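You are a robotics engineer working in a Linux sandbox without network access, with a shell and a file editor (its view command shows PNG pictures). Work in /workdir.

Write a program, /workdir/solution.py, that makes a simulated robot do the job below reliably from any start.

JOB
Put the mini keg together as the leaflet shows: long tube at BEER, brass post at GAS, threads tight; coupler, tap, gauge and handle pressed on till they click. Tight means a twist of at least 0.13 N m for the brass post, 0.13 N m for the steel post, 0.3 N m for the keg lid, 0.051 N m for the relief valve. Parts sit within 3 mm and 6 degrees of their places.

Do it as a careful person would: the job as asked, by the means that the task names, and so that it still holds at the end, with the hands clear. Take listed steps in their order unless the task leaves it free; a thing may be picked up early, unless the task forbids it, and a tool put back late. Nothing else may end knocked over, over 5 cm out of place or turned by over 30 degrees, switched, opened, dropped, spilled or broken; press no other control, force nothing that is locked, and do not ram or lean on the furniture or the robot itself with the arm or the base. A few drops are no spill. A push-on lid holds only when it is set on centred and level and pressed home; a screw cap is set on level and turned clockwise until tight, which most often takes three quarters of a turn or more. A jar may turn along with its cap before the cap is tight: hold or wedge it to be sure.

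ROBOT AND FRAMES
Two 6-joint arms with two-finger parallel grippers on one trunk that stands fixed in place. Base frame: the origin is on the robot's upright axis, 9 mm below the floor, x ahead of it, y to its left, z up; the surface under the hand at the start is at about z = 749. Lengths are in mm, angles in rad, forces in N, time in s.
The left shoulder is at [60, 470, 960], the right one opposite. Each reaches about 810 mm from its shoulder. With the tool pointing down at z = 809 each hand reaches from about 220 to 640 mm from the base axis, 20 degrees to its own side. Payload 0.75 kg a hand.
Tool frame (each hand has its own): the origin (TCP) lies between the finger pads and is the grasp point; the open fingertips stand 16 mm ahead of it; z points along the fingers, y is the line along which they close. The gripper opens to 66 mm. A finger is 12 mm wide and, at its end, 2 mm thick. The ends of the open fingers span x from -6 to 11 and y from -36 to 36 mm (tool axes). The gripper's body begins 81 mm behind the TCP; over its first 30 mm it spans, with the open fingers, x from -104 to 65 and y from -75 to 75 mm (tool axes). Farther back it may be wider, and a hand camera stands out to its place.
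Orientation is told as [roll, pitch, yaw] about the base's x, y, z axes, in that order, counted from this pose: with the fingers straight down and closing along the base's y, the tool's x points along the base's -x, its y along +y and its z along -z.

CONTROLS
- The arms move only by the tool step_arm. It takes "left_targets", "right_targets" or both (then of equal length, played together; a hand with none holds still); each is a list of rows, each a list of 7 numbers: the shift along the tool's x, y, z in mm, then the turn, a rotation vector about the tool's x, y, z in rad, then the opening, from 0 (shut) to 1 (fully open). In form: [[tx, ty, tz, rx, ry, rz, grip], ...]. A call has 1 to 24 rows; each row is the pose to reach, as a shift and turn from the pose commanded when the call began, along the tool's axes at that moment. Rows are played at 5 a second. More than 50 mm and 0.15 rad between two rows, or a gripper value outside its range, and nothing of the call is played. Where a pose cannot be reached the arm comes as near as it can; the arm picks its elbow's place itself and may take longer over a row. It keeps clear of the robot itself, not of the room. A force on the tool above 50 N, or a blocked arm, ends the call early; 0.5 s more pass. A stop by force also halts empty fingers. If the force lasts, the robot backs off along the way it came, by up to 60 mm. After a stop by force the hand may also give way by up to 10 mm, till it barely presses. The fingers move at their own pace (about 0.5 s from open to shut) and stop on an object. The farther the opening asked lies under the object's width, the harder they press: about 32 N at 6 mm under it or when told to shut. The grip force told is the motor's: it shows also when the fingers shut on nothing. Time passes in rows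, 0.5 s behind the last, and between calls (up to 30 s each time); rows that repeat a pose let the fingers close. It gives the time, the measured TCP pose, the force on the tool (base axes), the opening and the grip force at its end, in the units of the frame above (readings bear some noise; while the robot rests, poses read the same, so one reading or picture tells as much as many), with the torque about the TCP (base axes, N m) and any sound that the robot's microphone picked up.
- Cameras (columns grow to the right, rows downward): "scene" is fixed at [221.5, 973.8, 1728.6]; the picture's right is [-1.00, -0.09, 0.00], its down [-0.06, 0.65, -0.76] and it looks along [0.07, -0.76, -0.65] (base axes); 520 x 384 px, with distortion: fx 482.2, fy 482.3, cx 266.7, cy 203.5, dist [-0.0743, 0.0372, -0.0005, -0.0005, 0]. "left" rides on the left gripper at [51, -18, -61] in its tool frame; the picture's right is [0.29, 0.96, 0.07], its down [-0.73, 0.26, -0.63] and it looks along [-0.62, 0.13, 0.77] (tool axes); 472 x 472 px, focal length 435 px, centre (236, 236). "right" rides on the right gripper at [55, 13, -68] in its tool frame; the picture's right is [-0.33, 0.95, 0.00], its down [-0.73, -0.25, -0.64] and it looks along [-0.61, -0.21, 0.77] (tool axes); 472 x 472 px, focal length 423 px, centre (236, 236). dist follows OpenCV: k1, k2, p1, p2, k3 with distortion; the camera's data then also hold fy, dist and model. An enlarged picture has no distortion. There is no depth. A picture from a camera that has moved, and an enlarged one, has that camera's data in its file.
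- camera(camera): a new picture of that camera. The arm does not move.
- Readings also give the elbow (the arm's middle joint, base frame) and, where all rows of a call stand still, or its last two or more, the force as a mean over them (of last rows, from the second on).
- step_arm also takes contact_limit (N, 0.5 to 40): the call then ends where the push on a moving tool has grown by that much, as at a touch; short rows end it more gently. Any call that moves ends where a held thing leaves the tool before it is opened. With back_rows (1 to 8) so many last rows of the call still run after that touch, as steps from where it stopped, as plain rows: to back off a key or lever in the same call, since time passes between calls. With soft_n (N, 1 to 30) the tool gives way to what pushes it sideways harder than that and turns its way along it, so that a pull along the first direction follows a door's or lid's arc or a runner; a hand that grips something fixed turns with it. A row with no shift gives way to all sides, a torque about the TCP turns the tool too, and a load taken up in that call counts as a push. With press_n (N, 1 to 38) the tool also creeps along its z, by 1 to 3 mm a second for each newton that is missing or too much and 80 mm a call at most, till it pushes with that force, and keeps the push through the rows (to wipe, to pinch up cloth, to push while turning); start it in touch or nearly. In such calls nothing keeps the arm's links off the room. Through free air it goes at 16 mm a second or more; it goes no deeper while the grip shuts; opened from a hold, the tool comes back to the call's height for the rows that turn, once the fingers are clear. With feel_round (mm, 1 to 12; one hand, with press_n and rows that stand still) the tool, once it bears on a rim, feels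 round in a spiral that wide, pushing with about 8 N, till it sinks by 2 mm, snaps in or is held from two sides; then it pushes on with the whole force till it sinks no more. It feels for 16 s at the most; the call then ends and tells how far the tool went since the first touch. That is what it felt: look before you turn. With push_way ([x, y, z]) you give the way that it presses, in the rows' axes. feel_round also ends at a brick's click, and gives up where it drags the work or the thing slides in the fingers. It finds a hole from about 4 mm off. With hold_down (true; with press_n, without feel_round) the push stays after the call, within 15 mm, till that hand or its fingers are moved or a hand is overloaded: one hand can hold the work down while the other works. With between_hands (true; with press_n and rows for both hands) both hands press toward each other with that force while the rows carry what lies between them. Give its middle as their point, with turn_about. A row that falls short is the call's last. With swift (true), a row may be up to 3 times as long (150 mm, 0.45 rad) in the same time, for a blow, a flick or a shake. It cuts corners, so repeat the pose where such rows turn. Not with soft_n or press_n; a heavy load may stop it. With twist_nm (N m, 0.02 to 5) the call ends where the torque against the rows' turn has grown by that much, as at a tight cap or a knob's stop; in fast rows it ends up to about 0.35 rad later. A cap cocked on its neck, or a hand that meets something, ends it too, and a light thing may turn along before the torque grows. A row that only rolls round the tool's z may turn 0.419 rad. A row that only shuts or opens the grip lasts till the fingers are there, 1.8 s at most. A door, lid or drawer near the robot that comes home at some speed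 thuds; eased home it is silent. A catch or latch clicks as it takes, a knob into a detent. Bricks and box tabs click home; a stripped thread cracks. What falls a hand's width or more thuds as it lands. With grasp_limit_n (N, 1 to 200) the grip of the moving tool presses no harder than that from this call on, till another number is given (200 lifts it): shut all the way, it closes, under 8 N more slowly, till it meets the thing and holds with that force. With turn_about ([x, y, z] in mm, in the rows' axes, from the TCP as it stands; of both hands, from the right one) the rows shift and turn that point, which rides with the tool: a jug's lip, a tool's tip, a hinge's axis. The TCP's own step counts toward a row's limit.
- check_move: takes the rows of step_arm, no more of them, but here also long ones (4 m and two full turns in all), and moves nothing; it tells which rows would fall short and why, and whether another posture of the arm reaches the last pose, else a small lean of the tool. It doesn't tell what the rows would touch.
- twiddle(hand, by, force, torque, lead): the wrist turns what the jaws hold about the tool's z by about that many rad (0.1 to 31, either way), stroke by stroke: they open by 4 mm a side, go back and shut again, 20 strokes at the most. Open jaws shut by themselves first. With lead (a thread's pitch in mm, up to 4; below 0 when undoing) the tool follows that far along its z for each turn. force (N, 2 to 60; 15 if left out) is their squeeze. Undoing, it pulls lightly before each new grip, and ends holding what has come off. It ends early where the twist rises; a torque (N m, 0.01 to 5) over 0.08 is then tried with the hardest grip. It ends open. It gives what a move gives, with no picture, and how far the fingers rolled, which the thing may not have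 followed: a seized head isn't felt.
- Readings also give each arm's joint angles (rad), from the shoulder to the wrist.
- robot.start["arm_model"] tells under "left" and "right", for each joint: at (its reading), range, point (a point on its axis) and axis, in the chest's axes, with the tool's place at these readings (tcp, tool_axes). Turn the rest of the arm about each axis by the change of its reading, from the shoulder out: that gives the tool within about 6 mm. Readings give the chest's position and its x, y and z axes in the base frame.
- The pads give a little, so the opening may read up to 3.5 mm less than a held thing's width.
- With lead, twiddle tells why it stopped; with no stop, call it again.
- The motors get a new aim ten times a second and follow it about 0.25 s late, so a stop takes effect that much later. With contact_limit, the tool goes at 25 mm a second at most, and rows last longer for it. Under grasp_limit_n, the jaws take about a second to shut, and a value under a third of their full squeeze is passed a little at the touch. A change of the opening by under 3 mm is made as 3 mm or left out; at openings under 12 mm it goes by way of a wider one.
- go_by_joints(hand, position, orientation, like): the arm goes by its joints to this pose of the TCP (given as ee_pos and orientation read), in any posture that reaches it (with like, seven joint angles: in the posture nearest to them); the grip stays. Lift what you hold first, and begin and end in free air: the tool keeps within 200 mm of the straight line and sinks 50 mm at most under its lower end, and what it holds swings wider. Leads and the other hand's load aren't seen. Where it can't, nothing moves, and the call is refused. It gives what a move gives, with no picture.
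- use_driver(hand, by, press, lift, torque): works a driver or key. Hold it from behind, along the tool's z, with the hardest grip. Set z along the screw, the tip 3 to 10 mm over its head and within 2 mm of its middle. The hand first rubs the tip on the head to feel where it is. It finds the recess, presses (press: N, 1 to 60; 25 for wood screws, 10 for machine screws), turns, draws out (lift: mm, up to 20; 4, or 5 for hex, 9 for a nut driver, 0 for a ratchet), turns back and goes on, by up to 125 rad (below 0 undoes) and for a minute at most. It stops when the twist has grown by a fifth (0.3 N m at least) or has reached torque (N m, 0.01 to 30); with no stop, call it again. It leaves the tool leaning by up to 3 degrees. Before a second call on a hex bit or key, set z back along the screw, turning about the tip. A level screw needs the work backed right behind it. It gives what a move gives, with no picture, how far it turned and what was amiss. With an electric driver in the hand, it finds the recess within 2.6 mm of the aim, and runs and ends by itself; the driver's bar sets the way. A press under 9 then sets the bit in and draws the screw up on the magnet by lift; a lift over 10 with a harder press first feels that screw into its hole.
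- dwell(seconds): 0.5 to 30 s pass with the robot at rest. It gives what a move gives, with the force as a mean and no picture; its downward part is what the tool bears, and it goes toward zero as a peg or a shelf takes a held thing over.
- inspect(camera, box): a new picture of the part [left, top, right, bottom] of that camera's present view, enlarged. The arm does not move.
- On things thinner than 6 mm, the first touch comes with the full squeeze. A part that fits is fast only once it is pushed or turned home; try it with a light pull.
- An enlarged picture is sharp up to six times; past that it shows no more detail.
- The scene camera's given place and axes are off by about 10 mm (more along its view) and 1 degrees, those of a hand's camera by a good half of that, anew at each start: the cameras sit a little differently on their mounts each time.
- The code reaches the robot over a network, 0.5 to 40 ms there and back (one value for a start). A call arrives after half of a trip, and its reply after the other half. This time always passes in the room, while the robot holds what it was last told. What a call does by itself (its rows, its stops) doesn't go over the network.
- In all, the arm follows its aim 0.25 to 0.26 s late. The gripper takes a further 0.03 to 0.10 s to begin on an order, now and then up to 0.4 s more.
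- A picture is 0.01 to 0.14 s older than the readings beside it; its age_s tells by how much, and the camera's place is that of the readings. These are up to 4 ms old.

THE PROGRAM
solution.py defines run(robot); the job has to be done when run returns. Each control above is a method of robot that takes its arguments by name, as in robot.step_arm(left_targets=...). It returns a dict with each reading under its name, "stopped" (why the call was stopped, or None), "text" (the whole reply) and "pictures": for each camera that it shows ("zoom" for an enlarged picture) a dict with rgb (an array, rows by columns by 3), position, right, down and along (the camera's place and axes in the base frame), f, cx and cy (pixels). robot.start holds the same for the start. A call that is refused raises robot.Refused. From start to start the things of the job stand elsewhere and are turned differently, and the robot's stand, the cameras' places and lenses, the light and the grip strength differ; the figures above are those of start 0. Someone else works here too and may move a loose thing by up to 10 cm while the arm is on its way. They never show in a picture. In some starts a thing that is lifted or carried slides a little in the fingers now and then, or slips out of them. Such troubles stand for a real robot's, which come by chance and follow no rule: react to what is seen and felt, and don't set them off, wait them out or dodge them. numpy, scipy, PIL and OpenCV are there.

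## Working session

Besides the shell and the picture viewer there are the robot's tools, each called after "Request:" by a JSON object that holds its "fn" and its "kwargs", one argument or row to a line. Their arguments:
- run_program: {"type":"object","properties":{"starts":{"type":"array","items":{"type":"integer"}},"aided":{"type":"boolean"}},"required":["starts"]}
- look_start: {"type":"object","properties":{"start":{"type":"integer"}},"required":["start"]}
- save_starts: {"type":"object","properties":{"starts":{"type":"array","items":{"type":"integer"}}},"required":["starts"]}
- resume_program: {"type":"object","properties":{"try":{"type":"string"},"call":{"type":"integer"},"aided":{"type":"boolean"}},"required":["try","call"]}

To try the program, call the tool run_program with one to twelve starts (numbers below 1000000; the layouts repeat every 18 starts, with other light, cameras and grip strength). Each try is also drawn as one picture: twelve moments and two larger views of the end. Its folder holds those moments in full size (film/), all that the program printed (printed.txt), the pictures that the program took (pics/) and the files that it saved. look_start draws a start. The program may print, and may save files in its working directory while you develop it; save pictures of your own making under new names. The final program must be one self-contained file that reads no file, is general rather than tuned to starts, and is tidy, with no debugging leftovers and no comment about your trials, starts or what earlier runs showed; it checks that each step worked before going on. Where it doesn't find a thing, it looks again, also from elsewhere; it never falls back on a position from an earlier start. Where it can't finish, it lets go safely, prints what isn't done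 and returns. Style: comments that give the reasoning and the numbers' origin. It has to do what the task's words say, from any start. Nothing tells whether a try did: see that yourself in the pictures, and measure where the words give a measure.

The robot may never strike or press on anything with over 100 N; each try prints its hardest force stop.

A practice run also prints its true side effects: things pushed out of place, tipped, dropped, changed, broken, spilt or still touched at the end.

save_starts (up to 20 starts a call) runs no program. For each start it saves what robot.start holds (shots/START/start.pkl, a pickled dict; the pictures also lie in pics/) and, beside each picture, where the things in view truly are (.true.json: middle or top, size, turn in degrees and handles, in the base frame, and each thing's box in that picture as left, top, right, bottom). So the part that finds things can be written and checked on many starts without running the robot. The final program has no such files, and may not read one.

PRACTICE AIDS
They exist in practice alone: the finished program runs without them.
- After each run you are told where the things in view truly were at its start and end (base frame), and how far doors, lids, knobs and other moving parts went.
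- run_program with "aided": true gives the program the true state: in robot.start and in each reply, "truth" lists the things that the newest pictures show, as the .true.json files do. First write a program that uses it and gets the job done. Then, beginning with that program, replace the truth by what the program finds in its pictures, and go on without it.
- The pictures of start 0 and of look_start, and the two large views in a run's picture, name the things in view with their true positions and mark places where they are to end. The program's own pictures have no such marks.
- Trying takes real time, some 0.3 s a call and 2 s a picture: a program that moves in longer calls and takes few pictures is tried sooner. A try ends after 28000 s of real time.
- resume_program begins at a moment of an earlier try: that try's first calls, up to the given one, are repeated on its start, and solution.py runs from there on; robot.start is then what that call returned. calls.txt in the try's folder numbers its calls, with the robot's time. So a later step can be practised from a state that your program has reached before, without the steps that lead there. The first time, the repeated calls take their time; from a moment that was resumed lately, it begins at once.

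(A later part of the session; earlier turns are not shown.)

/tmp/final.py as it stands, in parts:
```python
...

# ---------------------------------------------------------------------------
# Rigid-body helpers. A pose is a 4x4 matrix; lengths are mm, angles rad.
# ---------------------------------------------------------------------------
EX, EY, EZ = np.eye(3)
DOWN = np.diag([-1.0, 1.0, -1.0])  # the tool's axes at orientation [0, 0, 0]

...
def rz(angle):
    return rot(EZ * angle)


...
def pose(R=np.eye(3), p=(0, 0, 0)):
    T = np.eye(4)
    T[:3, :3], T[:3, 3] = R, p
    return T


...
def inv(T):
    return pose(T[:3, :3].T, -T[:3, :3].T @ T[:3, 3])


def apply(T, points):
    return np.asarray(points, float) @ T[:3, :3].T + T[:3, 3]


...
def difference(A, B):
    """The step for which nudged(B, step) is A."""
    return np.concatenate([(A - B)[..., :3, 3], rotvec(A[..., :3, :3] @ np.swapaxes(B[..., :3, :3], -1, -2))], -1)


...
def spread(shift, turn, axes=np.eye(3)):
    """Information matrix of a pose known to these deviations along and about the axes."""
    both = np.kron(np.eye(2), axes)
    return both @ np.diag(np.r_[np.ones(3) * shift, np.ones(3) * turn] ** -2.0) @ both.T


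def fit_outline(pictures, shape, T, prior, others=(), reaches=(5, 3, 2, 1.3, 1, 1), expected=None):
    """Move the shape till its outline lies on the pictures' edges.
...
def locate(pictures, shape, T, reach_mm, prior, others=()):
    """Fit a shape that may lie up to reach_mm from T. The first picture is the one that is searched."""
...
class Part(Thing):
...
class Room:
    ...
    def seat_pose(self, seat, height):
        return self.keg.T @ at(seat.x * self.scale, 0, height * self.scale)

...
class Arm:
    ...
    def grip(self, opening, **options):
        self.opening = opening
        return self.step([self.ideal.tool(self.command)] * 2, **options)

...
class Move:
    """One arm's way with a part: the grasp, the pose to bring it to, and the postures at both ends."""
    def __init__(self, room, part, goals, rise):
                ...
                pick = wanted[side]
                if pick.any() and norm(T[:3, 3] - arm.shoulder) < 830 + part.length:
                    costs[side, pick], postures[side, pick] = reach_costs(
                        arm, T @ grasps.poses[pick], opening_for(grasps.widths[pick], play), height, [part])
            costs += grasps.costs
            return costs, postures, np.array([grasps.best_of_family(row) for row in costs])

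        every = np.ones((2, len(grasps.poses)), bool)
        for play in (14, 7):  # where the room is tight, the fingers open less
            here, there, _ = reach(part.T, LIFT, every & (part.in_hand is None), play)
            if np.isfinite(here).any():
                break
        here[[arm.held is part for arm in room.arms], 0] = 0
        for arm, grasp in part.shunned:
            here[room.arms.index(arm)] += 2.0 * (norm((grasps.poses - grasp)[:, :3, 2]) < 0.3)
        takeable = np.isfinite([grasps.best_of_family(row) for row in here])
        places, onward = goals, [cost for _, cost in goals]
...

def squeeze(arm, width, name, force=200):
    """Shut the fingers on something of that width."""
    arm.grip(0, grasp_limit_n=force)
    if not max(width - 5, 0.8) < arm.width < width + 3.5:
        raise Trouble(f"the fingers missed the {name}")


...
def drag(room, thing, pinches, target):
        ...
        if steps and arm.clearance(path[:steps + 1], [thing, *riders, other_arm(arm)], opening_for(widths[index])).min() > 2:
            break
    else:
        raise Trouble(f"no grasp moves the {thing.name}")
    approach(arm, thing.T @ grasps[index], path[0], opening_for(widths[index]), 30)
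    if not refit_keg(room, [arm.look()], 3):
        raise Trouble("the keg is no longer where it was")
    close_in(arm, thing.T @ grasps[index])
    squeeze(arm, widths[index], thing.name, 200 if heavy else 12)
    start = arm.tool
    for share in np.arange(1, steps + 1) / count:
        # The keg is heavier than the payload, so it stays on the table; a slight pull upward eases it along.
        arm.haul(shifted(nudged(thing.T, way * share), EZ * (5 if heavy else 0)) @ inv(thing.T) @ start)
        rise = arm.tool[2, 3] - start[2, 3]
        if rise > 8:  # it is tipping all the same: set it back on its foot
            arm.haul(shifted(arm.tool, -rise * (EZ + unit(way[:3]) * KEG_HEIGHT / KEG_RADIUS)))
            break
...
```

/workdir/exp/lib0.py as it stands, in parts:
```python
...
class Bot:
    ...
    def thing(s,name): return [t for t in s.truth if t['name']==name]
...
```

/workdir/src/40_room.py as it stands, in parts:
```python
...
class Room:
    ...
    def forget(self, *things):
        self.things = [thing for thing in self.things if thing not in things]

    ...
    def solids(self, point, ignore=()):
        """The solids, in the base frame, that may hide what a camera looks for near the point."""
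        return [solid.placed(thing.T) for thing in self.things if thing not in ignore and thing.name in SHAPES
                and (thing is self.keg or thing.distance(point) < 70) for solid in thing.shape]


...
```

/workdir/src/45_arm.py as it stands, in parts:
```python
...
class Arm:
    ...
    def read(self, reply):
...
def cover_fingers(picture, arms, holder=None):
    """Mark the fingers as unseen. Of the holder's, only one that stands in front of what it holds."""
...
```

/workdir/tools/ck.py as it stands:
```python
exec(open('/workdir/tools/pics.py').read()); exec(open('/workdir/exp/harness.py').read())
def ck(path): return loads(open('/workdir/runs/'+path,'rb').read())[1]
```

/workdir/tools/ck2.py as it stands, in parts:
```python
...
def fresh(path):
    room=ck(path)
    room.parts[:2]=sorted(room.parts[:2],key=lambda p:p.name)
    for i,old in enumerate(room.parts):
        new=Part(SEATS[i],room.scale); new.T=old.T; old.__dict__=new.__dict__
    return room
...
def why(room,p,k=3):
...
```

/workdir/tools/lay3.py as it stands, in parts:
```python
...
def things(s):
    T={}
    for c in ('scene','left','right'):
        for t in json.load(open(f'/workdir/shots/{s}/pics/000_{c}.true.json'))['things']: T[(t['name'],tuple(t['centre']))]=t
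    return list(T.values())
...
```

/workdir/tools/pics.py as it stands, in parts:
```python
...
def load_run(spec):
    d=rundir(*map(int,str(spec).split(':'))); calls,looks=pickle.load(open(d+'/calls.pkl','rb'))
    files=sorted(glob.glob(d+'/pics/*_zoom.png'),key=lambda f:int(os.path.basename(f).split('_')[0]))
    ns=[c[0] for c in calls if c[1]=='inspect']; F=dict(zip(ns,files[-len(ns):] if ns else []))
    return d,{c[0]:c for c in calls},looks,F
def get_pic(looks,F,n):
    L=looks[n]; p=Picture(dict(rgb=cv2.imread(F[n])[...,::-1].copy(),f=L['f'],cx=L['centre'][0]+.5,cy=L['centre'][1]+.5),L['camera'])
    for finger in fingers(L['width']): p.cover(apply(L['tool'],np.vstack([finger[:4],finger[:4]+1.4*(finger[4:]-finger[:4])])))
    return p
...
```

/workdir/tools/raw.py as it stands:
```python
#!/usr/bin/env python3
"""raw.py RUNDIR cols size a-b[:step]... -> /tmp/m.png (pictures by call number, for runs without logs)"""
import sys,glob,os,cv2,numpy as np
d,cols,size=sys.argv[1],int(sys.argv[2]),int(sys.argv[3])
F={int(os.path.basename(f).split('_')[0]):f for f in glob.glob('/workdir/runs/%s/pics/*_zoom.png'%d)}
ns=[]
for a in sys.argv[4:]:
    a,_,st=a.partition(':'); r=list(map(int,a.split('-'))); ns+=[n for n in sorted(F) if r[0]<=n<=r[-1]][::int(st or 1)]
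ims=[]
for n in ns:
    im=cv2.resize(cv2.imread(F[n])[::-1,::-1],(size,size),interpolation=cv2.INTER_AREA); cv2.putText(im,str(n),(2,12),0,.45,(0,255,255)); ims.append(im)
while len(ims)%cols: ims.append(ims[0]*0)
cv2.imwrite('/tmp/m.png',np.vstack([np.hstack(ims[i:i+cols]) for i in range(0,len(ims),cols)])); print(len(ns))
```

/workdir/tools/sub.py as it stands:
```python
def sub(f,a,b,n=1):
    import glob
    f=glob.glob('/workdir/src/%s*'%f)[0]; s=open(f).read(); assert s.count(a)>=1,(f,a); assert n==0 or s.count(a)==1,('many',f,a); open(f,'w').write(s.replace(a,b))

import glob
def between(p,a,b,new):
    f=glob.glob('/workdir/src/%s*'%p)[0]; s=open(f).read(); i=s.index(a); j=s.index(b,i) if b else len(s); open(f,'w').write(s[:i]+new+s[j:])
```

```bash
cd /workdir; python3 - <<'EOF'
L=open('/workdir/runs/054_start86/calls.txt').read().splitlines()
print(len(L)); print(L[:3])
prev=0;s=''
for l in L:
    w=l.split()
    try: n=int(w[0]); t=float(w[1])
    except: continue
    if 430<n<760: s+='%s%s%.1f '%(('\n%d:'%n if n%20==0 else ''),{'step_arm':'S','go_by_joints':'J','inspect':'I'}.get(w[3],w[3]),t-prev)
    prev=t
print(s)
EOF
ls runs/054_start86/pics | grep png | tr '\n' ' ' | sed 's/_zoom.png//g'
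```

```text
847
['1 0.0 s camera', '2 0.1 s camera', '3 2.5 s step_arm']
S1.6 I0.1 I0.0 I0.1 I0.0 S4.1 S2.4 I0.1 S5.5 
440:S1.5 I0.1 S16.5 S5.4 S0.9 I0.1 J0.9 J0.8 J0.8 J0.8 S1.2 S1.7 S5.6 S5.4 I0.0 S3.5 I0.0 J1.0 J0.9 J0.7 
460:J0.8 J0.7 J0.8 J0.8 S0.9 S1.5 S1.1 S2.0 S3.7 J1.5 S3.1 S3.1 I0.0 S5.1 I0.0 S4.2 I0.0 J1.0 J0.8 J0.7 
480:J0.8 S1.2 S1.7 S2.2 S3.8 I0.1 I0.0 I0.1 I0.0 J1.6 J0.8 I0.0 I0.1 I0.0 I0.1 J1.6 J0.7 J0.8 J0.8 J0.7 
500:J0.8 J0.7 I0.1 I0.0 I0.1 I0.0 J1.4 S1.0 S1.4 S1.2 S1.9 S3.1 S4.9 I0.0 I0.1 I0.0 I0.1 S5.6 S4.8 S0.9 
520:J0.8 J0.8 J0.8 J0.8 J0.9 J0.7 S2.0 J0.8 S4.7 J0.8 S1.1 S1.6 I0.0 S1.2 J4.9 J0.9 J0.8 J0.7 S2.0 J0.8 
540:S4.7 J0.8 S1.2 S1.5 I0.0 S1.2 J5.0 J0.8 J0.8 J0.8 S2.1 J0.8 S4.7 J0.8 S1.2 S1.5 I0.1 S1.1 J4.9 J0.8 
560:J0.8 J0.8 J0.8 J0.8 S2.0 J0.7 S2.1 J0.7 S1.2 S1.5 I0.1 S1.1 J2.0 J0.8 J0.8 J0.7 S1.2 J0.8 J0.7 J0.8 
580:J0.8 J0.7 J0.8 J0.7 J0.8 J0.7 J0.8 J0.8 J0.7 J0.8 J0.8 J0.7 J0.8 J0.7 J0.8 J0.7 J0.8 J0.8 J0.8 J0.7 
600:J0.8 J0.7 J0.8 J0.7 J0.8 J0.8 J0.7 S1.0 S1.6 S1.4 S4.4 I0.1 I0.0 I0.1 I0.0 S6.3 S2.8 I0.0 S4.0 I0.1 
620:S3.2 I0.0 J1.0 J0.8 J0.8 J0.7 S1.2 S1.8 S5.4 S1.7 S4.3 I0.0 I0.0 I0.1 I0.0 S1.8 S5.2 S3.2 I0.0 S3.9 
640:I0.0 J1.0 J0.8 J0.7 J0.8 J0.8 J0.7 J0.8 S1.5 S1.4 S1.2 S1.7 S3.1 S4.2 I0.1 I0.0 I0.1 I0.0 S1.8 S1.2 
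660:I0.1 I0.0 I0.1 I0.0 S3.8 S3.2 I0.1 S3.5 S3.4 I0.0 S2.0 I0.0 S2.4 I0.1 S2.8 I0.0 S2.4 I0.1 S2.2 I0.0 
680:S4.6 S3.0 I0.0 S2.8 I0.1 S2.8 I0.0 S2.2 I0.1 S2.4 I0.0 S2.2 I0.1 S4.4 S4.3 I0.1 S5.4 S1.6 I0.0 S1.6 
700:I0.0 S5.5 I0.0 S2.0 I0.1 S5.4 S1.0 I0.0 S1.6 I0.0 S5.0 I0.0 S3.9 S1.8 I0.1 S5.5 S0.9 I0.1 S3.1 I0.1 
720:S5.4 S0.8 I0.0 S1.8 I0.0 S5.5 S0.8 I0.0 S3.8 I0.1 S1.8 J1.5 S3.1 I0.1 S2.2 I0.0 S3.3 J1.4 S3.6 I0.0 
740:S5.6 S0.7 S2.5 I0.0 S5.5 S0.8 I0.0 S4.7 S2.0 I0.1 S4.7 I0.0 S4.2 S1.8 I0.1 S4.4 I0.1 S2.3 I0.1 S5.2 
000_left.png 000_right.png 000_scene.png 001_left.png 002_right.png 005 006 008 009 013 014 016 017 020 022 025 027 032 036 039 041 046 049 051 058 060 067 069 072 077 079 082 087 092 096 098 100 105 107 112 114 117 119 121 123 127 129 131 134 136 138 142 145 148 150 152 156 158 160 164 167 170 173 175 178 182 186 190 193 195 197 200 202 205 209 212 214 219 221 223 226 228 230 232 253 256 260 262 271 272 276 277 288 289 292 293 306 307 308 309 317 318 319 320 323 327 330 340 341 342 343 350 351 352 353 358 359 360 361 370 371 372 373 376 380 383 394 395 396 397 402 403 404 405 408 409 410 411 422 423 424 425 428 432 435 445 446 447 448 451 452 453 454 459 460 461 462 465 466 467 468 476 477 478 479 482 486 490 500 502 518 520 522 532 533 534 535 538 539 540 541 549 550 551 552 560 561 562 563 580 592 605 619 661 662 663 664 667 669 671 682 683 684 685 689 691 705 706 707 708 711 712 713 714 717 721 723 725 727 729 731 734 736 738 740 742 744 747 750 752 755 757 760 762 764 767 770 772 775 777 780 782 786 789 793 797 800 803 805 808 810 812 814 816 819 822 824 830 832 834 836 838 840 842 844 848 850 852 854 857 860 862 865 868 870 874 877 879 882 885 887 890 893 895 898 902 904 
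```

```bash
cd /workdir && cat > solution.py <<'EOF'
def run(robot):
    r=robot.start
    for s in("left","right"): print(r.get("stopped"),r[s+"_ee_pos"],r[s+"_orientation"],r[s+"_contact_force"],r[s+"_grip_width"])
    for c in ("left","right","scene"):
        r=robot.camera(camera=c)
    print("   ",[(t['name'],t['centre'],t['yaw'],t['tilt']) for t in r.get("truth",[]) if t['name'] in('mini keg','brass post','poppet','steel post')])
EOF
```

```text
(no output)
```

Request:
{"fn": "resume_program", "kwargs": {
  "try": "054_start86",
  "call": 627,
  "aided": true
}}

```text
start 86: the program ran to its end; ended at 968 s after 3 calls; force stops 0; side effects: keg beer post is still touched; picture: runs/057_start86/film.png
truly, at the start (base frame, mm): mini keg middle [474.0, -4.0, 823.0], turned 145.0 degrees; short gas tube middle [696.0, 150.0, 757.0], turned 121.0 degrees; poppet middle [529.0, 264.0, 772.0], turned -90.0 degrees; long dip tube middle [548.0, 382.0, 817.0], turned 147.0 degrees; poppet middle [519.0, 206.0, 772.0], turned -149.0 degrees; lid seal middle [607.0, -226.0, 754.0], turned -92.0 degrees; brass post middle [301.0, 129.0, 744.0], turned 137.0 degrees; gas coupler middle [474.0, -229.0, 746.0], turned 128.0 degrees; steel post middle [341.0, 239.0, 744.0], turned 140.0 degrees; beer tap middle [394.0, -278.0, 743.0], turned 172.0 degrees; keg lid middle [373.0, 435.0, 745.0], turned 124.0 degrees; relief valve middle [415.0, 152.0, 742.0], turned 162.0 degrees; pressure gauge middle [381.0, -363.0, 742.0], turned -86.0 degrees; tap handle middle [627.0, -116.0, 743.0], turned 113.0 degrees; tube rack middle [533.0, 291.0, 748.0], turned -100.0 degrees
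truly, at the end (base frame, mm): mini keg middle [366.0, -42.0, 823.0], turned 115.0 degrees; lid seal middle [607.0, -226.0, 754.0], turned -92.0 degrees; brass post middle [396.0, -106.0, 915.0], turned 162.0 degrees; gas coupler middle [474.0, -229.0, 746.0], turned 128.0 degrees; steel post middle [341.0, 240.0, 787.0], turned 19.0 degrees; beer tap middle [394.0, -278.0, 743.0], turned 172.0 degrees; relief valve middle [415.0, 152.0, 742.0], turned 162.0 degrees; pressure gauge middle [381.0, -363.0, 742.0], turned -86.0 degrees; tap handle middle [627.0, -116.0, 743.0], turned 113.0 degrees; tube rack middle [532.0, 291.0, 748.0], turned -99.0 degrees
None [335.6, 238.1, 797.1] [-0.016, 0.147, -0.654] [0.0, -0.4, -3.2] 19.8
None [327.2, -431.4, 1098.4] [-0.004, -0.391, 0.146] [3.6, 1.0, 2.8] 65.9
    [('mini keg', [366.0, -42.0, 823.0], 115.0, 0), ('brass post', [396.0, -106.0, 915.0], 162.0, 0), ('steel post', [341.0, 240.0, 787.0], 19.0, 90)]
```

```bash
cd /workdir && ls runs/057_start86/pics; python3 - <<'EOF'
import cv2,glob,numpy as np
fs=sorted(glob.glob('/workdir/runs/057_start86/pics/*.png'))[-3:]
ims=[cv2.resize(cv2.imread(f),(640 if 'scene' in f else 472,472)) for f in fs]
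cv2.imwrite('/tmp/m.png',np.hstack(ims))
EOF
```

```text
679_left.json
679_left.png
680_right.json
680_right.png
681_scene.json
681_scene.png
```

View /tmp/m.png

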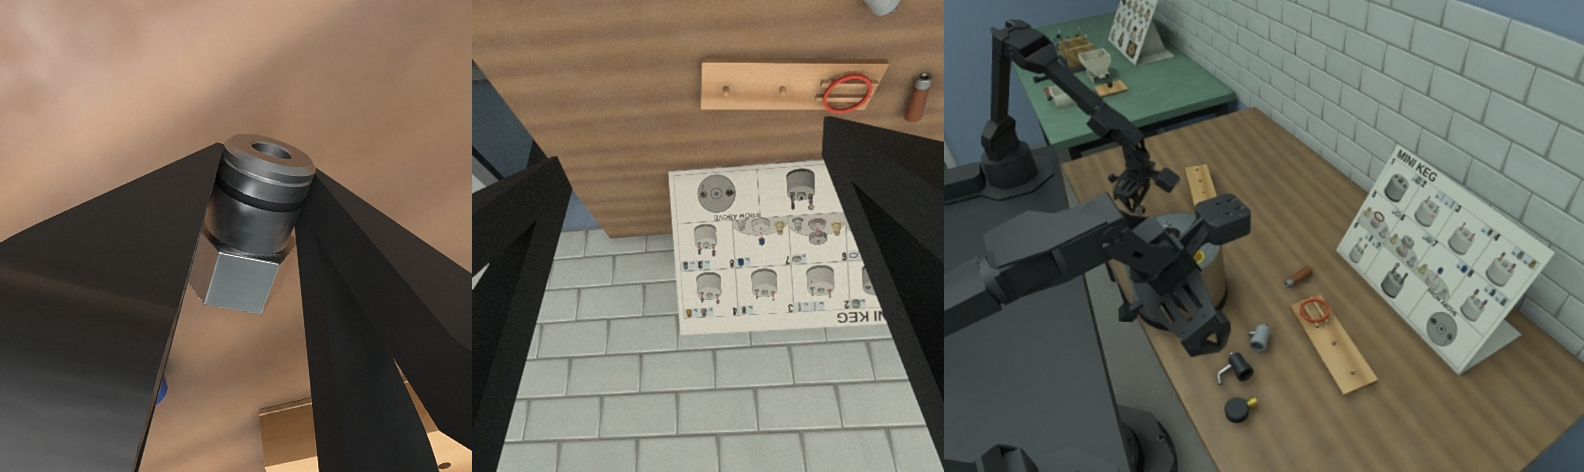

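```bash
cd /workdir && cat > solution.py <<'EOF'
def run(robot):
    r=robot.go_by_joints(hand="right",position=[330,-100,1150],orientation=[0,-0.2,1.0])
    for c in ("right","scene"):
        r=robot.camera(camera=c)
        print("   ",[(t['name'],t['centre'],t['yaw'],t['tilt']) for t in r.get("truth",[]) if t['name'] in('mini keg','brass post','poppet','steel post')])
EOF
```

```text
(no output)
```

Request:
{"fn": "resume_program", "kwargs": {
  "try": "054_start86",
  "call": 627,
  "aided": true
}}

```text
start 86: the program ran to its end; ended at 970 s after 3 calls; force stops 0; side effects: keg beer post is still touched; picture: runs/058_start86/film.png
truly, at the start (base frame, mm): mini keg middle [474.0, -4.0, 823.0], turned 145.0 degrees; short gas tube middle [696.0, 150.0, 757.0], turned 121.0 degrees; poppet middle [529.0, 264.0, 772.0], turned -90.0 degrees; long dip tube middle [548.0, 382.0, 817.0], turned 147.0 degrees; poppet middle [519.0, 206.0, 772.0], turned -149.0 degrees; lid seal middle [607.0, -226.0, 754.0], turned -92.0 degrees; brass post middle [301.0, 129.0, 744.0], turned 137.0 degrees; gas coupler middle [474.0, -229.0, 746.0], turned 128.0 degrees; steel post middle [341.0, 239.0, 744.0], turned 140.0 degrees; beer tap middle [394.0, -278.0, 743.0], turned 172.0 degrees; keg lid middle [373.0, 435.0, 745.0], turned 124.0 degrees; relief valve middle [415.0, 152.0, 742.0], turned 162.0 degrees; pressure gauge middle [381.0, -363.0, 742.0], turned -86.0 degrees; tap handle middle [627.0, -116.0, 743.0], turned 113.0 degrees; tube rack middle [533.0, 291.0, 748.0], turned -100.0 degrees
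truly, at the end (base frame, mm): mini keg middle [366.0, -42.0, 823.0], turned 115.0 degrees; poppet middle [395.0, -106.0, 917.0], turned -34.0 degrees; long dip tube middle [336.0, 24.0, 828.0], turned 99.0 degrees; poppet middle [367.0, 2.0, 900.0], turned -76.0 degrees; lid seal middle [607.0, -226.0, 754.0], turned -92.0 degrees; brass post middle [396.0, -106.0, 915.0], turned 162.0 degrees; gas coupler middle [474.0, -229.0, 746.0], turned 128.0 degrees; steel post middle [341.0, 240.0, 787.0], turned 19.0 degrees; beer tap middle [394.0, -278.0, 743.0], turned 172.0 degrees; relief valve middle [415.0, 152.0, 742.0], turned 162.0 degrees; pressure gauge middle [381.0, -363.0, 742.0], turned -86.0 degrees; tap handle middle [627.0, -116.0, 743.0], turned 113.0 degrees; tube rack middle [532.0, 291.0, 748.0], turned -99.0 degrees
    [('mini keg', [366.0, -42.0, 823.0], 115.0, 0), ('poppet', [395.0, -106.0, 917.0], -34.0, 0), ('poppet', [367.0, 2.0, 900.0], -76.0, 90), ('brass post', [396.0, -106.0, 915.0], 162.0, 0), ('steel post', [341.0, 240.0, 787.0], 19.0, 90)]
    [('mini keg', [366.0, -42.0, 823.0], 115.0, 0), ('poppet', [395.0, -106.0, 917.0], -34.0, 0), ('poppet', [367.0, 2.0, 900.0], -76.0, 90), ('brass post', [396.0, -106.0, 915.0], 162.0, 0), ('steel post', [341.0, 240.0, 787.0], 19.0, 90)]
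```

```bash
cd /workdir && cat > solution.py <<'EOF'
def run(robot):
    r=robot.start
    for s in("left","right"): print(r.get("stopped"),r[s+"_ee_pos"],r[s+"_orientation"],r[s+"_contact_force"],r[s+"_torque"],r[s+"_grip_width"])
    r=robot.go_by_joints(hand="left",position=[330,230,1130],orientation=[0,-0.2,-1.5])
    for c in ("left",):
        r=robot.camera(camera=c)
        print("   ",[(t['name'],t['centre'],t['yaw'],t['tilt']) for t in r.get("truth",[]) if t['name'] in('mini keg','brass post','poppet','steel post')])
EOF
```

```text
(no output)
```

Request:
{"fn": "resume_program", "kwargs": {
  "try": "054_start86",
  "call": 605,
  "aided": true
}}

```text
start 86: the program ran to its end; ended at 937 s after 2 calls; force stops 0; side effects: keg gas post is still touched; picture: runs/059_start86/film.png
truly, at the start (base frame, mm): mini keg middle [474.0, -4.0, 823.0], turned 145.0 degrees; short gas tube middle [696.0, 150.0, 757.0], turned 121.0 degrees; poppet middle [529.0, 264.0, 772.0], turned -90.0 degrees; long dip tube middle [548.0, 382.0, 817.0], turned 147.0 degrees; poppet middle [519.0, 206.0, 772.0], turned -149.0 degrees; lid seal middle [607.0, -226.0, 754.0], turned -92.0 degrees; brass post middle [301.0, 129.0, 744.0], turned 137.0 degrees; gas coupler middle [474.0, -229.0, 746.0], turned 128.0 degrees; steel post middle [341.0, 239.0, 744.0], turned 140.0 degrees; beer tap middle [394.0, -278.0, 743.0], turned 172.0 degrees; keg lid middle [373.0, 435.0, 745.0], turned 124.0 degrees; relief valve middle [415.0, 152.0, 742.0], turned 162.0 degrees; pressure gauge middle [381.0, -363.0, 742.0], turned -86.0 degrees; tap handle middle [627.0, -116.0, 743.0], turned 113.0 degrees; tube rack middle [533.0, 291.0, 748.0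], turned -100.0 degrees
truly, at the end (base frame, mm): mini keg middle [366.0, -42.0, 823.0], turned 115.0 degrees; poppet middle [395.0, -106.0, 917.0], turned -34.0 degrees; long dip tube middle [336.0, 24.0, 828.0], turned 99.0 degrees; poppet middle [367.0, 2.0, 900.0], turned -76.0 degrees; lid seal middle [607.0, -226.0, 754.0], turned -92.0 degrees; brass post middle [396.0, -106.0, 915.0], turned 162.0 degrees; gas coupler middle [474.0, -229.0, 746.0], turned 128.0 degrees; beer tap middle [394.0, -278.0, 743.0], turned 172.0 degrees; relief valve middle [415.0, 152.0, 742.0], turned 162.0 degrees; pressure gauge middle [381.0, -363.0, 742.0], turned -86.0 degrees; tap handle middle [627.0, -116.0, 743.0], turned 113.0 degrees; drying board middle [605.0, -302.0, 743.0], turned -92.0 degrees; tube rack middle [532.0, 291.0, 748.0], turned -99.0 degrees
None [328.3, 429.6, 1099.5] [-0.004, -0.396, -0.148] [-0.5, -0.6, -0.3] [0.04, -0.1, 0.0] 65.5
None [391.5, -105.1, 917.0] [-0.011, 0.009, -2.948] [2.1, 1.0, 12.1] [-0.01, -0.02, 0.41] 23.0
    [('mini keg', [366.0, -42.0, 823.0], 115.0, 0), ('poppet', [367.0, 2.0, 900.0], -76.0, 90), ('brass post', [396.0, -106.0, 915.0], 162.0, 0), ('steel post', [341.0, 239.0, 744.0], 140.0, 90)]
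```

```bash
cd /workdir && python3 tools/raw.py 054_start86 4 400 549 551 560 562 580 592 605 619
```

```text
8
```

View /tmp/m.png

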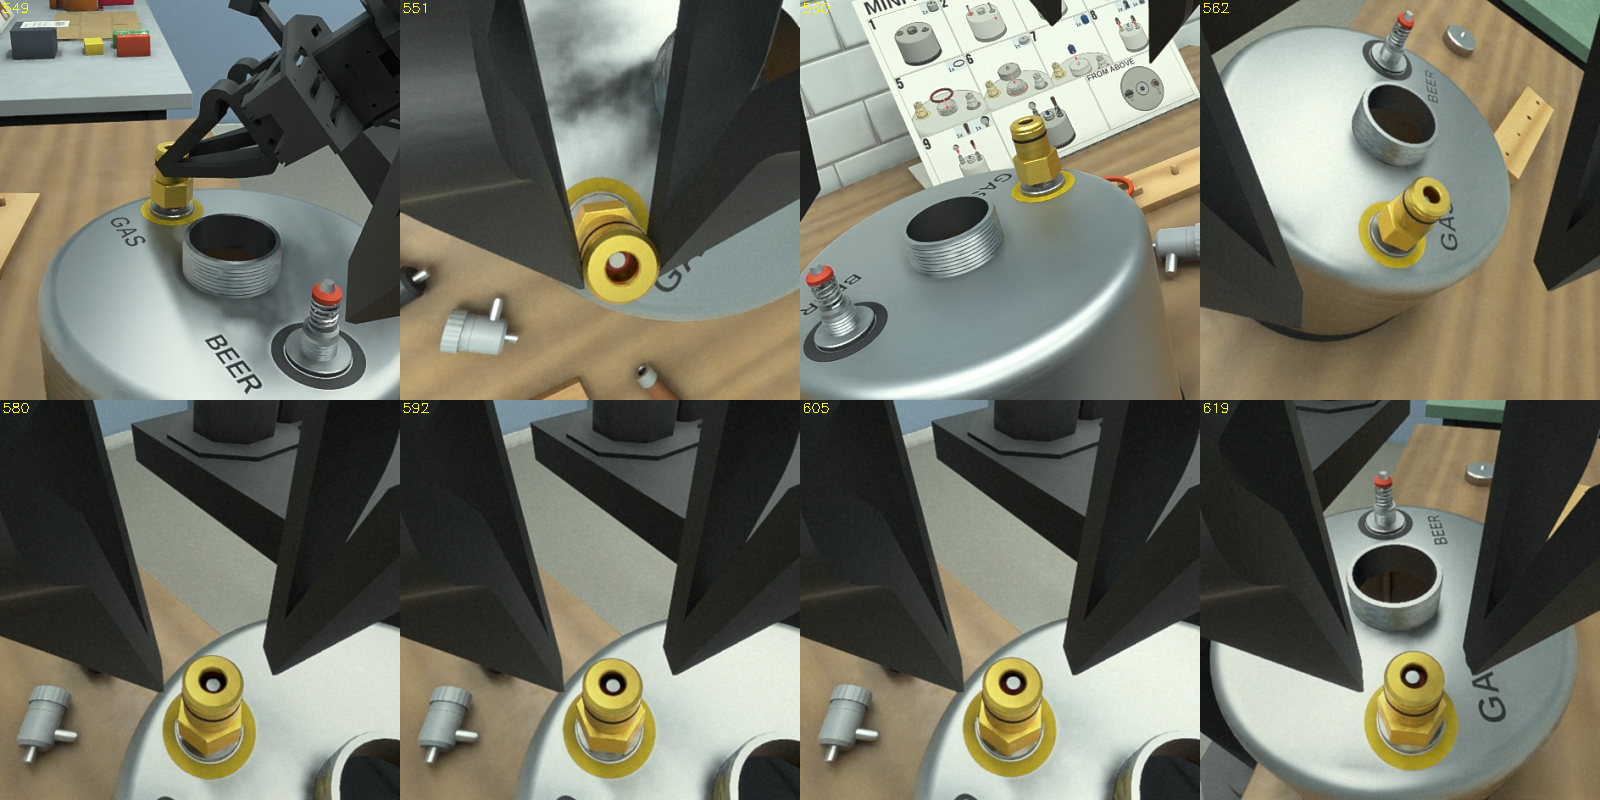

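Request:
{"fn": "resume_program", "kwargs": {
  "try": "054_start86",
  "call": 576,
  "aided": true
}}

```text
start 86: the program ran to its end; ended at 915 s after 2 calls; force stops 0; side effects: keg gas post is still touched; picture: runs/060_start86/film.png
truly, at the start (base frame, mm): mini keg middle [474.0, -4.0, 823.0], turned 145.0 degrees; short gas tube middle [696.0, 150.0, 757.0], turned 121.0 degrees; poppet middle [529.0, 264.0, 772.0], turned -90.0 degrees; long dip tube middle [548.0, 382.0, 817.0], turned 147.0 degrees; poppet middle [519.0, 206.0, 772.0], turned -149.0 degrees; lid seal middle [607.0, -226.0, 754.0], turned -92.0 degrees; brass post middle [301.0, 129.0, 744.0], turned 137.0 degrees; gas coupler middle [474.0, -229.0, 746.0], turned 128.0 degrees; steel post middle [341.0, 239.0, 744.0], turned 140.0 degrees; beer tap middle [394.0, -278.0, 743.0], turned 172.0 degrees; keg lid middle [373.0, 435.0, 745.0], turned 124.0 degrees; relief valve middle [415.0, 152.0, 742.0], turned 162.0 degrees; pressure gauge middle [381.0, -363.0, 742.0], turned -86.0 degrees; tap handle middle [627.0, -116.0, 743.0], turned 113.0 degrees; tube rack middle [533.0, 291.0, 748.0], turned -100.0 degrees
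truly, at the end (base frame, mm): mini keg middle [366.0, -42.0, 823.0], turned 115.0 degrees; poppet middle [395.0, -106.0, 917.0], turned -34.0 degrees; long dip tube middle [336.0, 24.0, 828.0], turned 99.0 degrees; poppet middle [367.0, 2.0, 900.0], turned -76.0 degrees; lid seal middle [607.0, -226.0, 754.0], turned -92.0 degrees; brass post middle [396.0, -106.0, 915.0], turned 162.0 degrees; gas coupler middle [474.0, -229.0, 746.0], turned 128.0 degrees; beer tap middle [394.0, -278.0, 743.0], turned 172.0 degrees; relief valve middle [415.0, 152.0, 742.0], turned 162.0 degrees; pressure gauge middle [381.0, -363.0, 742.0], turned -86.0 degrees; tap handle middle [627.0, -116.0, 743.0], turned 113.0 degrees; drying board middle [605.0, -302.0, 743.0], turned -92.0 degrees; tube rack middle [532.0, 291.0, 748.0], turned -99.0 degrees
None [328.3, 429.6, 1099.5] [-0.004, -0.396, -0.148] [-0.5, -0.6, -0.3] [0.03, -0.11, 0.0] 65.5
None [392.3, -105.9, 918.8] [-0.007, 0.009, -2.606] [-1.0, -2.0, 0.1] [0.16, -0.08, -0.05] 26.0
    [('mini keg', [366.0, -42.0, 823.0], 115.0, 0), ('poppet', [367.0, 2.0, 900.0], -76.0, 90), ('brass post', [396.0, -106.0, 915.0], 162.0, 0), ('steel post', [341.0, 239.0, 744.0], 140.0, 90)]
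```

```bash
cd /workdir
cp -r src old/src_ctx12; ls runs/051_start68/*.pkl; python3 tools/raw.py 054_start86 6 266 682-904:4
```

```text
runs/051_start68/calls.pkl
runs/051_start68/ck_cal.pkl
runs/051_start68/ck_found.pkl
runs/051_start68/ck_keg.pkl
runs/051_start68/ck_p0.pkl
runs/051_start68/ck_p1.pkl
runs/051_start68/ck_p10.pkl
runs/051_start68/ck_p11.pkl
runs/051_start68/ck_p12.pkl
runs/051_start68/ck_p2.pkl
runs/051_start68/ck_p3.pkl
runs/051_start68/ck_p4.pkl
runs/051_start68/ck_p5.pkl
runs/051_start68/ck_p6.pkl
runs/051_start68/ck_p7.pkl
runs/051_start68/ck_p8.pkl
runs/051_start68/ck_p9.pkl
22
```

View /tmp/m.png

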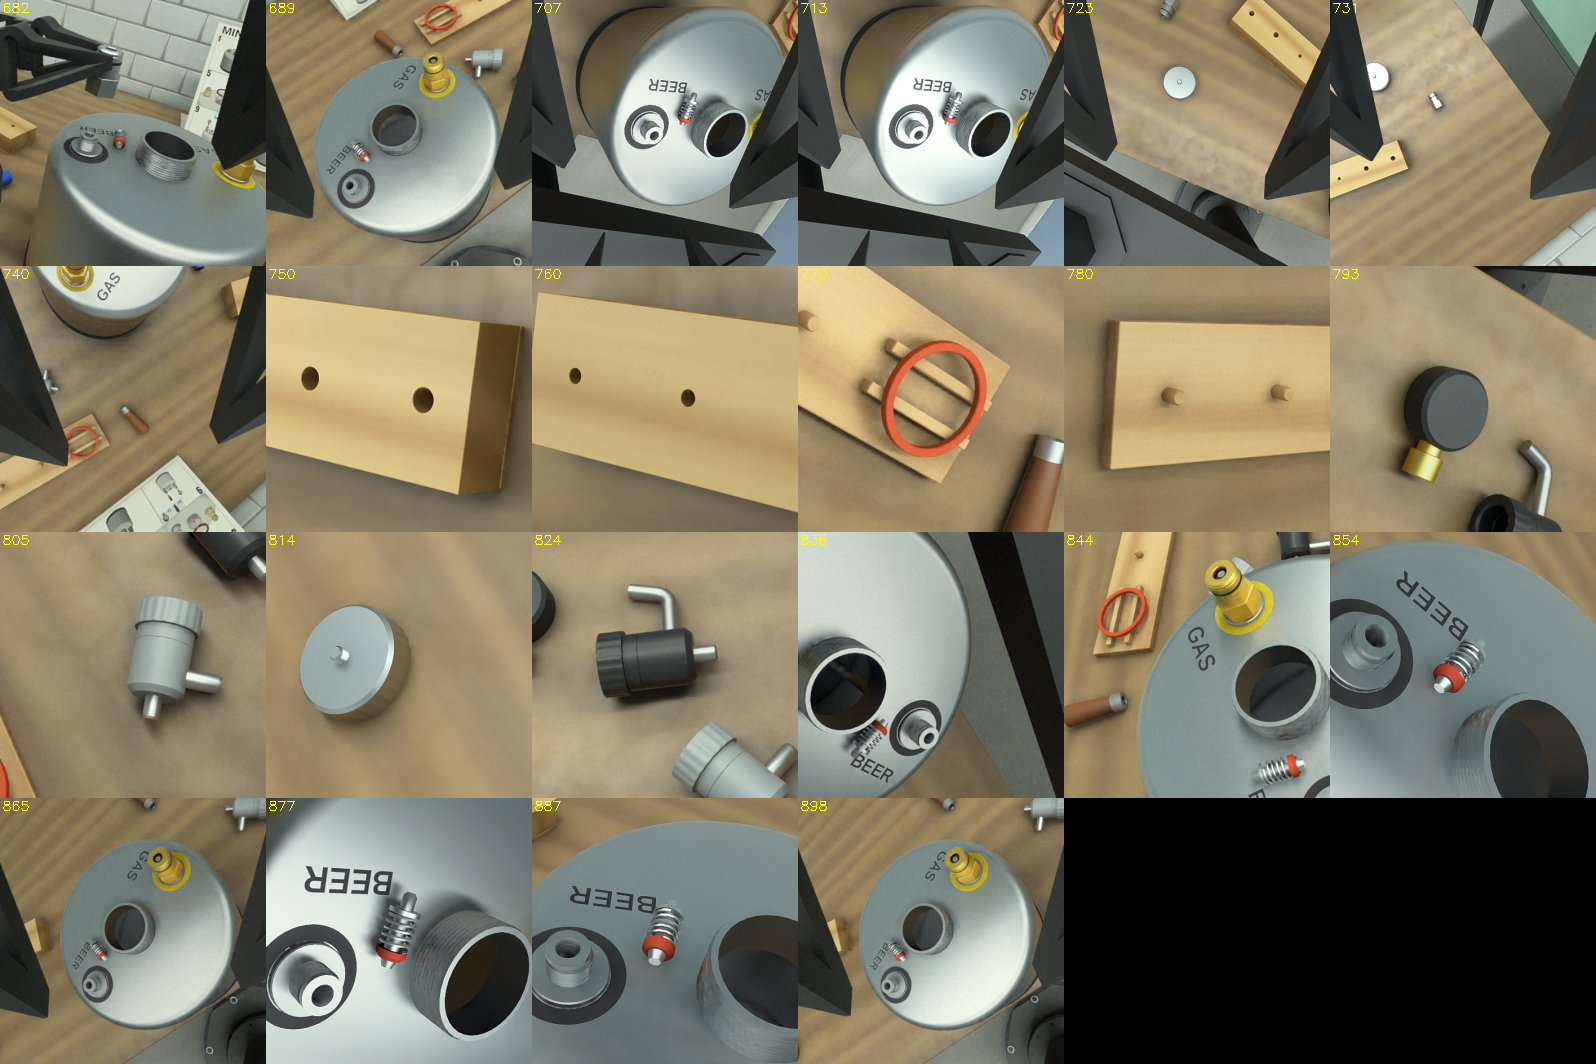

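```bash
cd /workdir && python3 - <<'EOF'
exec(open('tools/sub.py').read())
# soft first touch
sub('65','''def squeeze(arm, width, name, force=200):
    """Shut the fingers on something of that width."""
    before = arm.tool
    arm.grip(0, grasp_limit_n=force)
''','''def squeeze(arm, width, name, *forces):
    """Shut the fingers on something of that width, with one force after the other."""
    before = arm.tool
    for force in forces:
        arm.grip(0, grasp_limit_n=force)
''')
sub('65','''squeeze(arm, widths[index], thing.name, 200 if heavy else 12)''','''squeeze(arm, widths[index], thing.name, SOFT_TOUCH, 200 if heavy else 12)''')
sub('65','''# ---------------------------------------------------------------------------
def approach(''','''# ---------------------------------------------------------------------------
SOFT_TOUCH = 5  # under 8 N the fingers close slowly, and don't jolt the keg


def approach(''')
sub('60','for play in (14, 7):','for play in (14, 7, 4):')
EOF
cat tools/final.py; cat > /tmp/t.py <<'EOF'
exec(open('/workdir/tools/ck2.py').read())
Part.fast=False
room=ck('051_start68/ck_p4.pkl')
p=room.parts[3]; room.fitted.remove(p); p.done=False
s=room.scale; seat=p.seat
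goals=[(room.seat_pose(seat,seat.loose),0)]
K=pose(rz(np.radians(115)),[366,-42,0]); loc=apply(inv(K),np.array([367,2,0.]))
for yaw in (1.3,1.57,1.9,2.2):
    p.T=room.keg.T@pose(rz(yaw),loc)@p.rests[1]
    try: Move(room,p,goals,30)
    except Trouble as t: print(t); why(room,p)
EOF
python3 /tmp/t.py
```

```text
#!/usr/bin/env python3
"""src/*.py without the dev lines -> solution.py (or the file given)"""
import glob,re,sys
s='\n\n'.join(open(f).read() for f in sorted(glob.glob('/workdir/src/*.py')))
s=re.sub(r' *if fit\.score > 0\.15:\n +log\(.*\n','',s)
s=re.sub(r'(?m)^ +(log\(.*|fit\.parts = .*|before = arm\.tool|.*# dev)\n','',s)
assert not re.search(r'\blog\(',s.replace('np.log(',''))
compile(s,'solution.py','exec'); open(sys.argv[1] if sys.argv[1:] else '/workdir/solution.py','w').write(s)
plan poppet left 5.22 True tilt 0.87 11.93 [337.495  27.778 902.913] 1.0
no grasp brings the poppet to its place
left 529 [0.0, 10.0, 20.0, 30.0, 40.0, 50.0, 60.0, 70.0, 80.0, 90.0, 100.0, 110.0, 120.0, 130.0, 140.0, 150.0]
    0.9 120.0 [ 0.  0. 19.] {'keg': -0.4, 'long tube': 7.0}
    1.2 140.0 [-4. -1. 19.] {'keg': -0.4}
    1.0 130.0 [-4. -1. 19.] {'keg': -0.4}
  free 0
right 566 [0.0, 10.0, 20.0, 30.0, 40.0, 50.0, 60.0, 70.0, 80.0, 90.0, 100.0, 110.0]
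    2.6 80.0 [-2. -1. 19.] {'keg': -1.0, 'long tube': 0.4}
    1.8 80.0 [-2. -1. 19.] {'keg': -1.0, 'long tube': 0.2}
    1.0 70.0 [-3. -1. 19.] {'keg': -1.1, 'long tube': -1.0}
  free 0
plan poppet left 11.72 False tilt 2.27 11.93 [407.349 337.729 737.183] -0.0
plan poppet left 6.34 True tilt 1.75 11.93 [337.495  27.778 902.913] 1.0
```

```bash
cd /workdir && sed -n 60,189p src/30*
```

```text
        rows = rows[unhidden(lifted, eye, shape) & unhidden(apply(T, lifted), self.eye, others)]
        points = apply(T, rows[:, :3])
        pixels = self.project(points)
        along = (self.project(apply(T, rows[:, :3] + 0.05 * rows[:, 3:6])) - pixels) / 0.05
        shortened = np.minimum(norm(along) * norm(points - self.eye) / self.f, 1)  # edges seen end-on count less
        return points, pixels, unit(along)[:, ::-1] * [1, -1], rows[:, 9] * shortened

    def nearest_edges(self, pixels, normals, reach):
        """For each pixel, the offset along its normal to the likeliest edge, and that edge's clarity."""
        half = int(2.5 * reach) + 2
        steps = np.arange(-half, half + 1)
        grid = (pixels[:, None] + steps[:, None] * normals[:, None]).astype(np.float32)
        gx, gy = (cv2.remap(slope, grid, None, cv2.INTER_LINEAR) for slope in self.slopes)
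        nx, ny = normals[:, 0, None, None], normals[:, 1, None, None]
        across, along = norm(gx * nx + gy * ny), norm(gx * ny - gy * nx)
        left, mid, right = across[:, :-2], across[:, 1:-1], across[:, 2:]
        strength = np.maximum(mid - 1.5 * along[:, 1:-1], 0) * (mid >= left) * (mid > right) * self.shows(grid[:, 1:-1])
        clarity = strength ** 2 / (strength ** 2 + 2.0 ** 2)  # grain gives slopes of about 1 level a pixel
        best = np.argmax(clarity * strength ** 0.3 * np.exp(-0.5 * (steps[1:-1] / reach) ** 2), 1)
        pick = np.arange(len(pixels)), best
        bend = np.minimum(left[pick] - 2 * mid[pick] + right[pick], -1e-6)
        return steps[1:-1][best] + np.clip(0.5 * (left[pick] - right[pick]) / bend, -0.5, 0.5), clarity[pick]

    def edge_maps(self, cell):
        """Edge clarity for eight directions on a grid of that many pixels; unseen places are indifferent."""
        if cell not in self.cache:
            gx, gy = self.slopes
            xx, xy, yy = ((a * b).sum(2) for a, b in ((gx, gx), (gx, gy), (gy, gy)))
            maps = []
            for angle in np.arange(8) * np.pi / 8:
                c, s = float(np.cos(angle)), float(np.sin(angle))
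                across = np.maximum(c * c * xx + 2 * c * s * xy + s * s * yy, 0)
                strength = np.maximum(np.sqrt(across) - 2 * np.sqrt(np.abs(xx + yy - across)), 0)
                clarity = cv2.dilate(strength ** 2 / (strength ** 2 + 3.0 ** 2), np.ones((cell | 1, cell | 1), np.uint8))
                clarity[self.free == 0] = UNSEEN
                maps.append(self.coarse(clarity, cell))
            self.cache[cell] = np.array([np.pad(layer, FARTHEST_SLIDE + 1, constant_values=UNSEEN) for layer in maps])
        return self.cache[cell]

    def coarse(self, image, cell):
        columns, rows = self.size // cell
        return cv2.resize(image[:rows * cell, :columns * cell], (columns, rows), interpolation=cv2.INTER_AREA)

    def pull(self, points, normals):
        """How fast each point's pixel moves along its normal when the point moves."""
        local = apply(inv(self.camera), points)
        rate = np.c_[normals, -(normals * local[:, :2]).sum(1) / local[:, 2]] * (self.f / local[:, 2:])
        return rate @ self.camera[:3, :3].T


class Fit:
    """A fitted pose, the share of its outline that lies on edges, and what the pictures tell of it."""

    def __init__(self, T, score=0.0, count=0, information=np.zeros((6, 6))):
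        self.T, self.score, self.count, self.information = T, score, count, information


def spread(shift, turn, axes=np.eye(3)):
    """Information matrix of a pose known to these deviations along and about the axes."""
    both = np.kron(np.eye(2), axes)
    return both @ np.diag(np.r_[np.ones(3) * shift, np.ones(3) * turn] ** -2.0) @ both.T


def fit_outline(pictures, shape, T, prior, others=(), reaches=(5, 3, 2, 1.3, 1, 1), expected=None):
    """Move the shape till its outline lies on the pictures' edges.

    The search narrows over the rounds (reaches, in pixels). The prior holds the
    pose near the expected one in the directions that the pictures leave open.
    """
    expected = T if expected is None else expected
    result = Fit(T)
    for reach in reaches:
        rates, offsets, weights, total = [], [], [], 0.0
        for picture in pictures:
            points, pixels, normals, weight = picture.outline(shape(picture) if callable(shape) else shape, T, others)
            if len(points):
                offset, clarity = picture.nearest_edges(pixels, normals, reach)
                pull = picture.pull(points, normals)
                rates.append(np.c_[pull, np.cross(points - T[:3, 3], pull)])
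                offsets.append(offset)
                weights.append(weight * clarity)
                total += weight.sum()
        if total < 5:
            return Fit(T)
        rates, offsets, weights = np.vstack(rates), np.concatenate(offsets), np.concatenate(weights)
        step, away = np.zeros(6), difference(T, expected)
        for width in (1.5 * reach, 0.8 * reach, 0.5 * reach):
            w = weights / (1 + ((offsets - rates @ step) / width) ** 2) ** 2
            information = rates.T @ (rates * w[:, None]) / reach ** 2
            step = np.linalg.solve(information + prior, rates.T @ (w * offsets) / reach ** 2 - prior @ away)
        T = nudged(T, step)
        score = weights @ np.exp(-0.5 * (offsets - rates @ step) ** 2) / total
        result = Fit(T, score, total, information)
    return result


def slide_scores(picture, shape, T, reach, others, cell):
    """How well the outline lies on edges when it is slid over the picture, by up to reach cells each way."""
    _, pixels, normals, weights = picture.outline(shape, T, others, gap_px=1.6 * cell)
    if weights.sum() < 4:
        return np.full((2 * reach + 1,) * 2, UNSEEN, np.float32)
    layers = np.round(np.arctan2(normals[:, 1], normals[:, 0]) * 8 / np.pi).astype(int) % 8
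    windows = np.lib.stride_tricks.sliding_window_view(picture.edge_maps(cell), (2 * reach + 1,) * 2, axis=(1, 2))
    columns, rows = ((pixels + 0.5) // cell).astype(int).T + FARTHEST_SLIDE + 1 - reach
    return np.tensordot((weights / weights.sum()).astype(np.float32), windows[layers, rows, columns], 1)


def slide(picture, shape, T, reach_mm, others=(), cell=3, keep=1):
    """Slide the outline over the picture. Gives the best scores with their shifts in pixels."""
    reach = int(min(reach_mm / picture.mm_per_pixel(T[:3, 3]) / cell + 1, FARTHEST_SLIDE))
    scores = slide_scores(picture, shape, T, reach, others, cell)
    rows, columns = np.nonzero(scores == cv2.dilate(scores, np.ones((5, 5), np.uint8)))
    order = np.argsort(1e-5 * np.hypot(rows - reach, columns - reach) - scores[rows, columns])[:keep]
    return [(scores[rows[i], columns[i]], cell * np.array([columns[i] - reach, rows[i] - reach])) for i in order]


def refine(pictures, shape, start, prior, others, expected=None):
    """The better of a narrow search, which keeps to the nearest edges, and a wide one."""
    return max((fit_outline(pictures, shape, start, prior, others, wide + (4, 3, 2, 1.3, 1, 1), expected)
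                for wide in ((), (12, 9, 6))), key=lambda fit: fit.score)


def locate(pictures, shape, T, reach_mm, prior, others=()):
    """Fit a shape that may lie up to reach_mm from T. The first picture is the one that is searched."""
    first, best = pictures[0], Fit(T)
    cell = int(np.clip(reach_mm / first.mm_per_pixel(T[:3, 3]) / 10, 3, 6))
    for _, shift in slide(first, shape(first) if callable(shape) else shape, T, reach_mm, others, cell, keep=2):
        start = shifted(T, first.camera[:3, :2] @ shift * first.mm_per_pixel(T[:3, 3]))
        best = max(best, refine(pictures, shape, start, prior, others, T), key=lambda fit: fit.score)
    return best
```

```bash
cd /workdir && cat > /tmp/t.py <<'EOF'
exec(open('/workdir/tools/ck2.py').read())
import glob,sys
Part.fast=False
log=lambda *a:None
for run in sorted(glob.glob('/workdir/runs/05[12]_start*'))[int(sys.argv[1])::2]:
    name=run.split('/')[-1]
    if not glob.glob(run+'/ck_p4.pkl'): continue
    a,b=name.split('_start'); d,C,looks,F=load_run(a+':'+b)
    L=open(run+'/log.txt').read().splitlines()
    room=fresh(name+'/ck_found.pkl'); out=[]
    for l in L:
        w=l.split()
        if len(w)>3 and w[2] in('stroke','drag'):
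            n=min(k for k in looks if k>int(w[0][1:]))
            if abs(looks[n]['f']-room.arms[looks[n]['side']=='right'].lens['f'])>300 or n>int(w[0][1:])+8: continue
            left=list(room.parts); room.forget(*room.parts)
            for nm,T,h in looks[n]['things']:
                if nm=='keg': room.keg.T=T
                p=next((p for p in left if p.name==nm),None)
                if p: left.remove(p); p.T=T; room.things.append(p)
            pics=[get_pic(looks,F,n)]; keg=room.keg
            r=[c[3] for k,c in sorted(C.items()) if k<=n and 'left_ee_pos' in c[3]][-1]
            for arm in room.arms: arm.read(r)
            cover_fingers(pics[0],room.arms)
            others=room.solids(keg.place,[keg])
            fit=locate(pics,keg.shape,keg.T,4,spread([4,4,0.01],[1e-4,1e-4,0.08]),others)
            pf=fit_outline(pics,keg.shape[1:],fit.T,spread(0.5,0.002),others,(2,1.3,1))
            out.append((w[2][0]+':'+w[3],n,fit.score,fit.count,pf.score,pf.count,difference(fit.T,keg.T)[5]))
    print(name,len(out),' | '.join('%s #%d %.2f/%.0f p %.2f/%.0f y%.2f'%o for o in out if min(o[2],o[4])<0.5 or o[5]<25),flush=True)
EOF
(python3 /tmp/t.py 0 > /tmp/a0.txt 2>&1 &  python3 /tmp/t.py 1 > /tmp/a1.txt 2>&1; wait); cat /tmp/a0.txt /tmp/a1.txt
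```

```text
051_start62 24 
051_start64 27 d:gauge #1574 0.96/47 p 0.96/15 y-0.00
051_start66 23 d:gauge #1973 0.79/56 p 0.88/22 y-0.01
051_start68 23 s:valve #1079 0.92/23 p 0.99/6 y0.00 | s:valve #1092 0.97/22 p 0.99/6 y-0.00 | s:valve #1105 0.97/25 p 0.99/9 y0.00 | s:valve #1117 0.93/33 p 0.99/17 y-0.00 | d:tap #1321 0.91/44 p 0.97/23 y0.00
051_start70 23 
051_start72 23 
052_start65 22 
052_start69 23 
052_start75 22 
052_start77 27 s:lid #952 0.39/101 p 0.49/80 y-0.02
052_start79 24 
052_start81 29 s:lid #1289 0.17/105 p 0.00/83 y0.00 | s:lid #1328 0.56/177 p 0.11/70 y0.02
051_start63 23 
Traceback (most recent call last):
  File "/tmp/t.py", line 14, in <module>
    n=min(k for k in looks if k>int(w[0][1:]))
ValueError: min() iterable argument is empty
```

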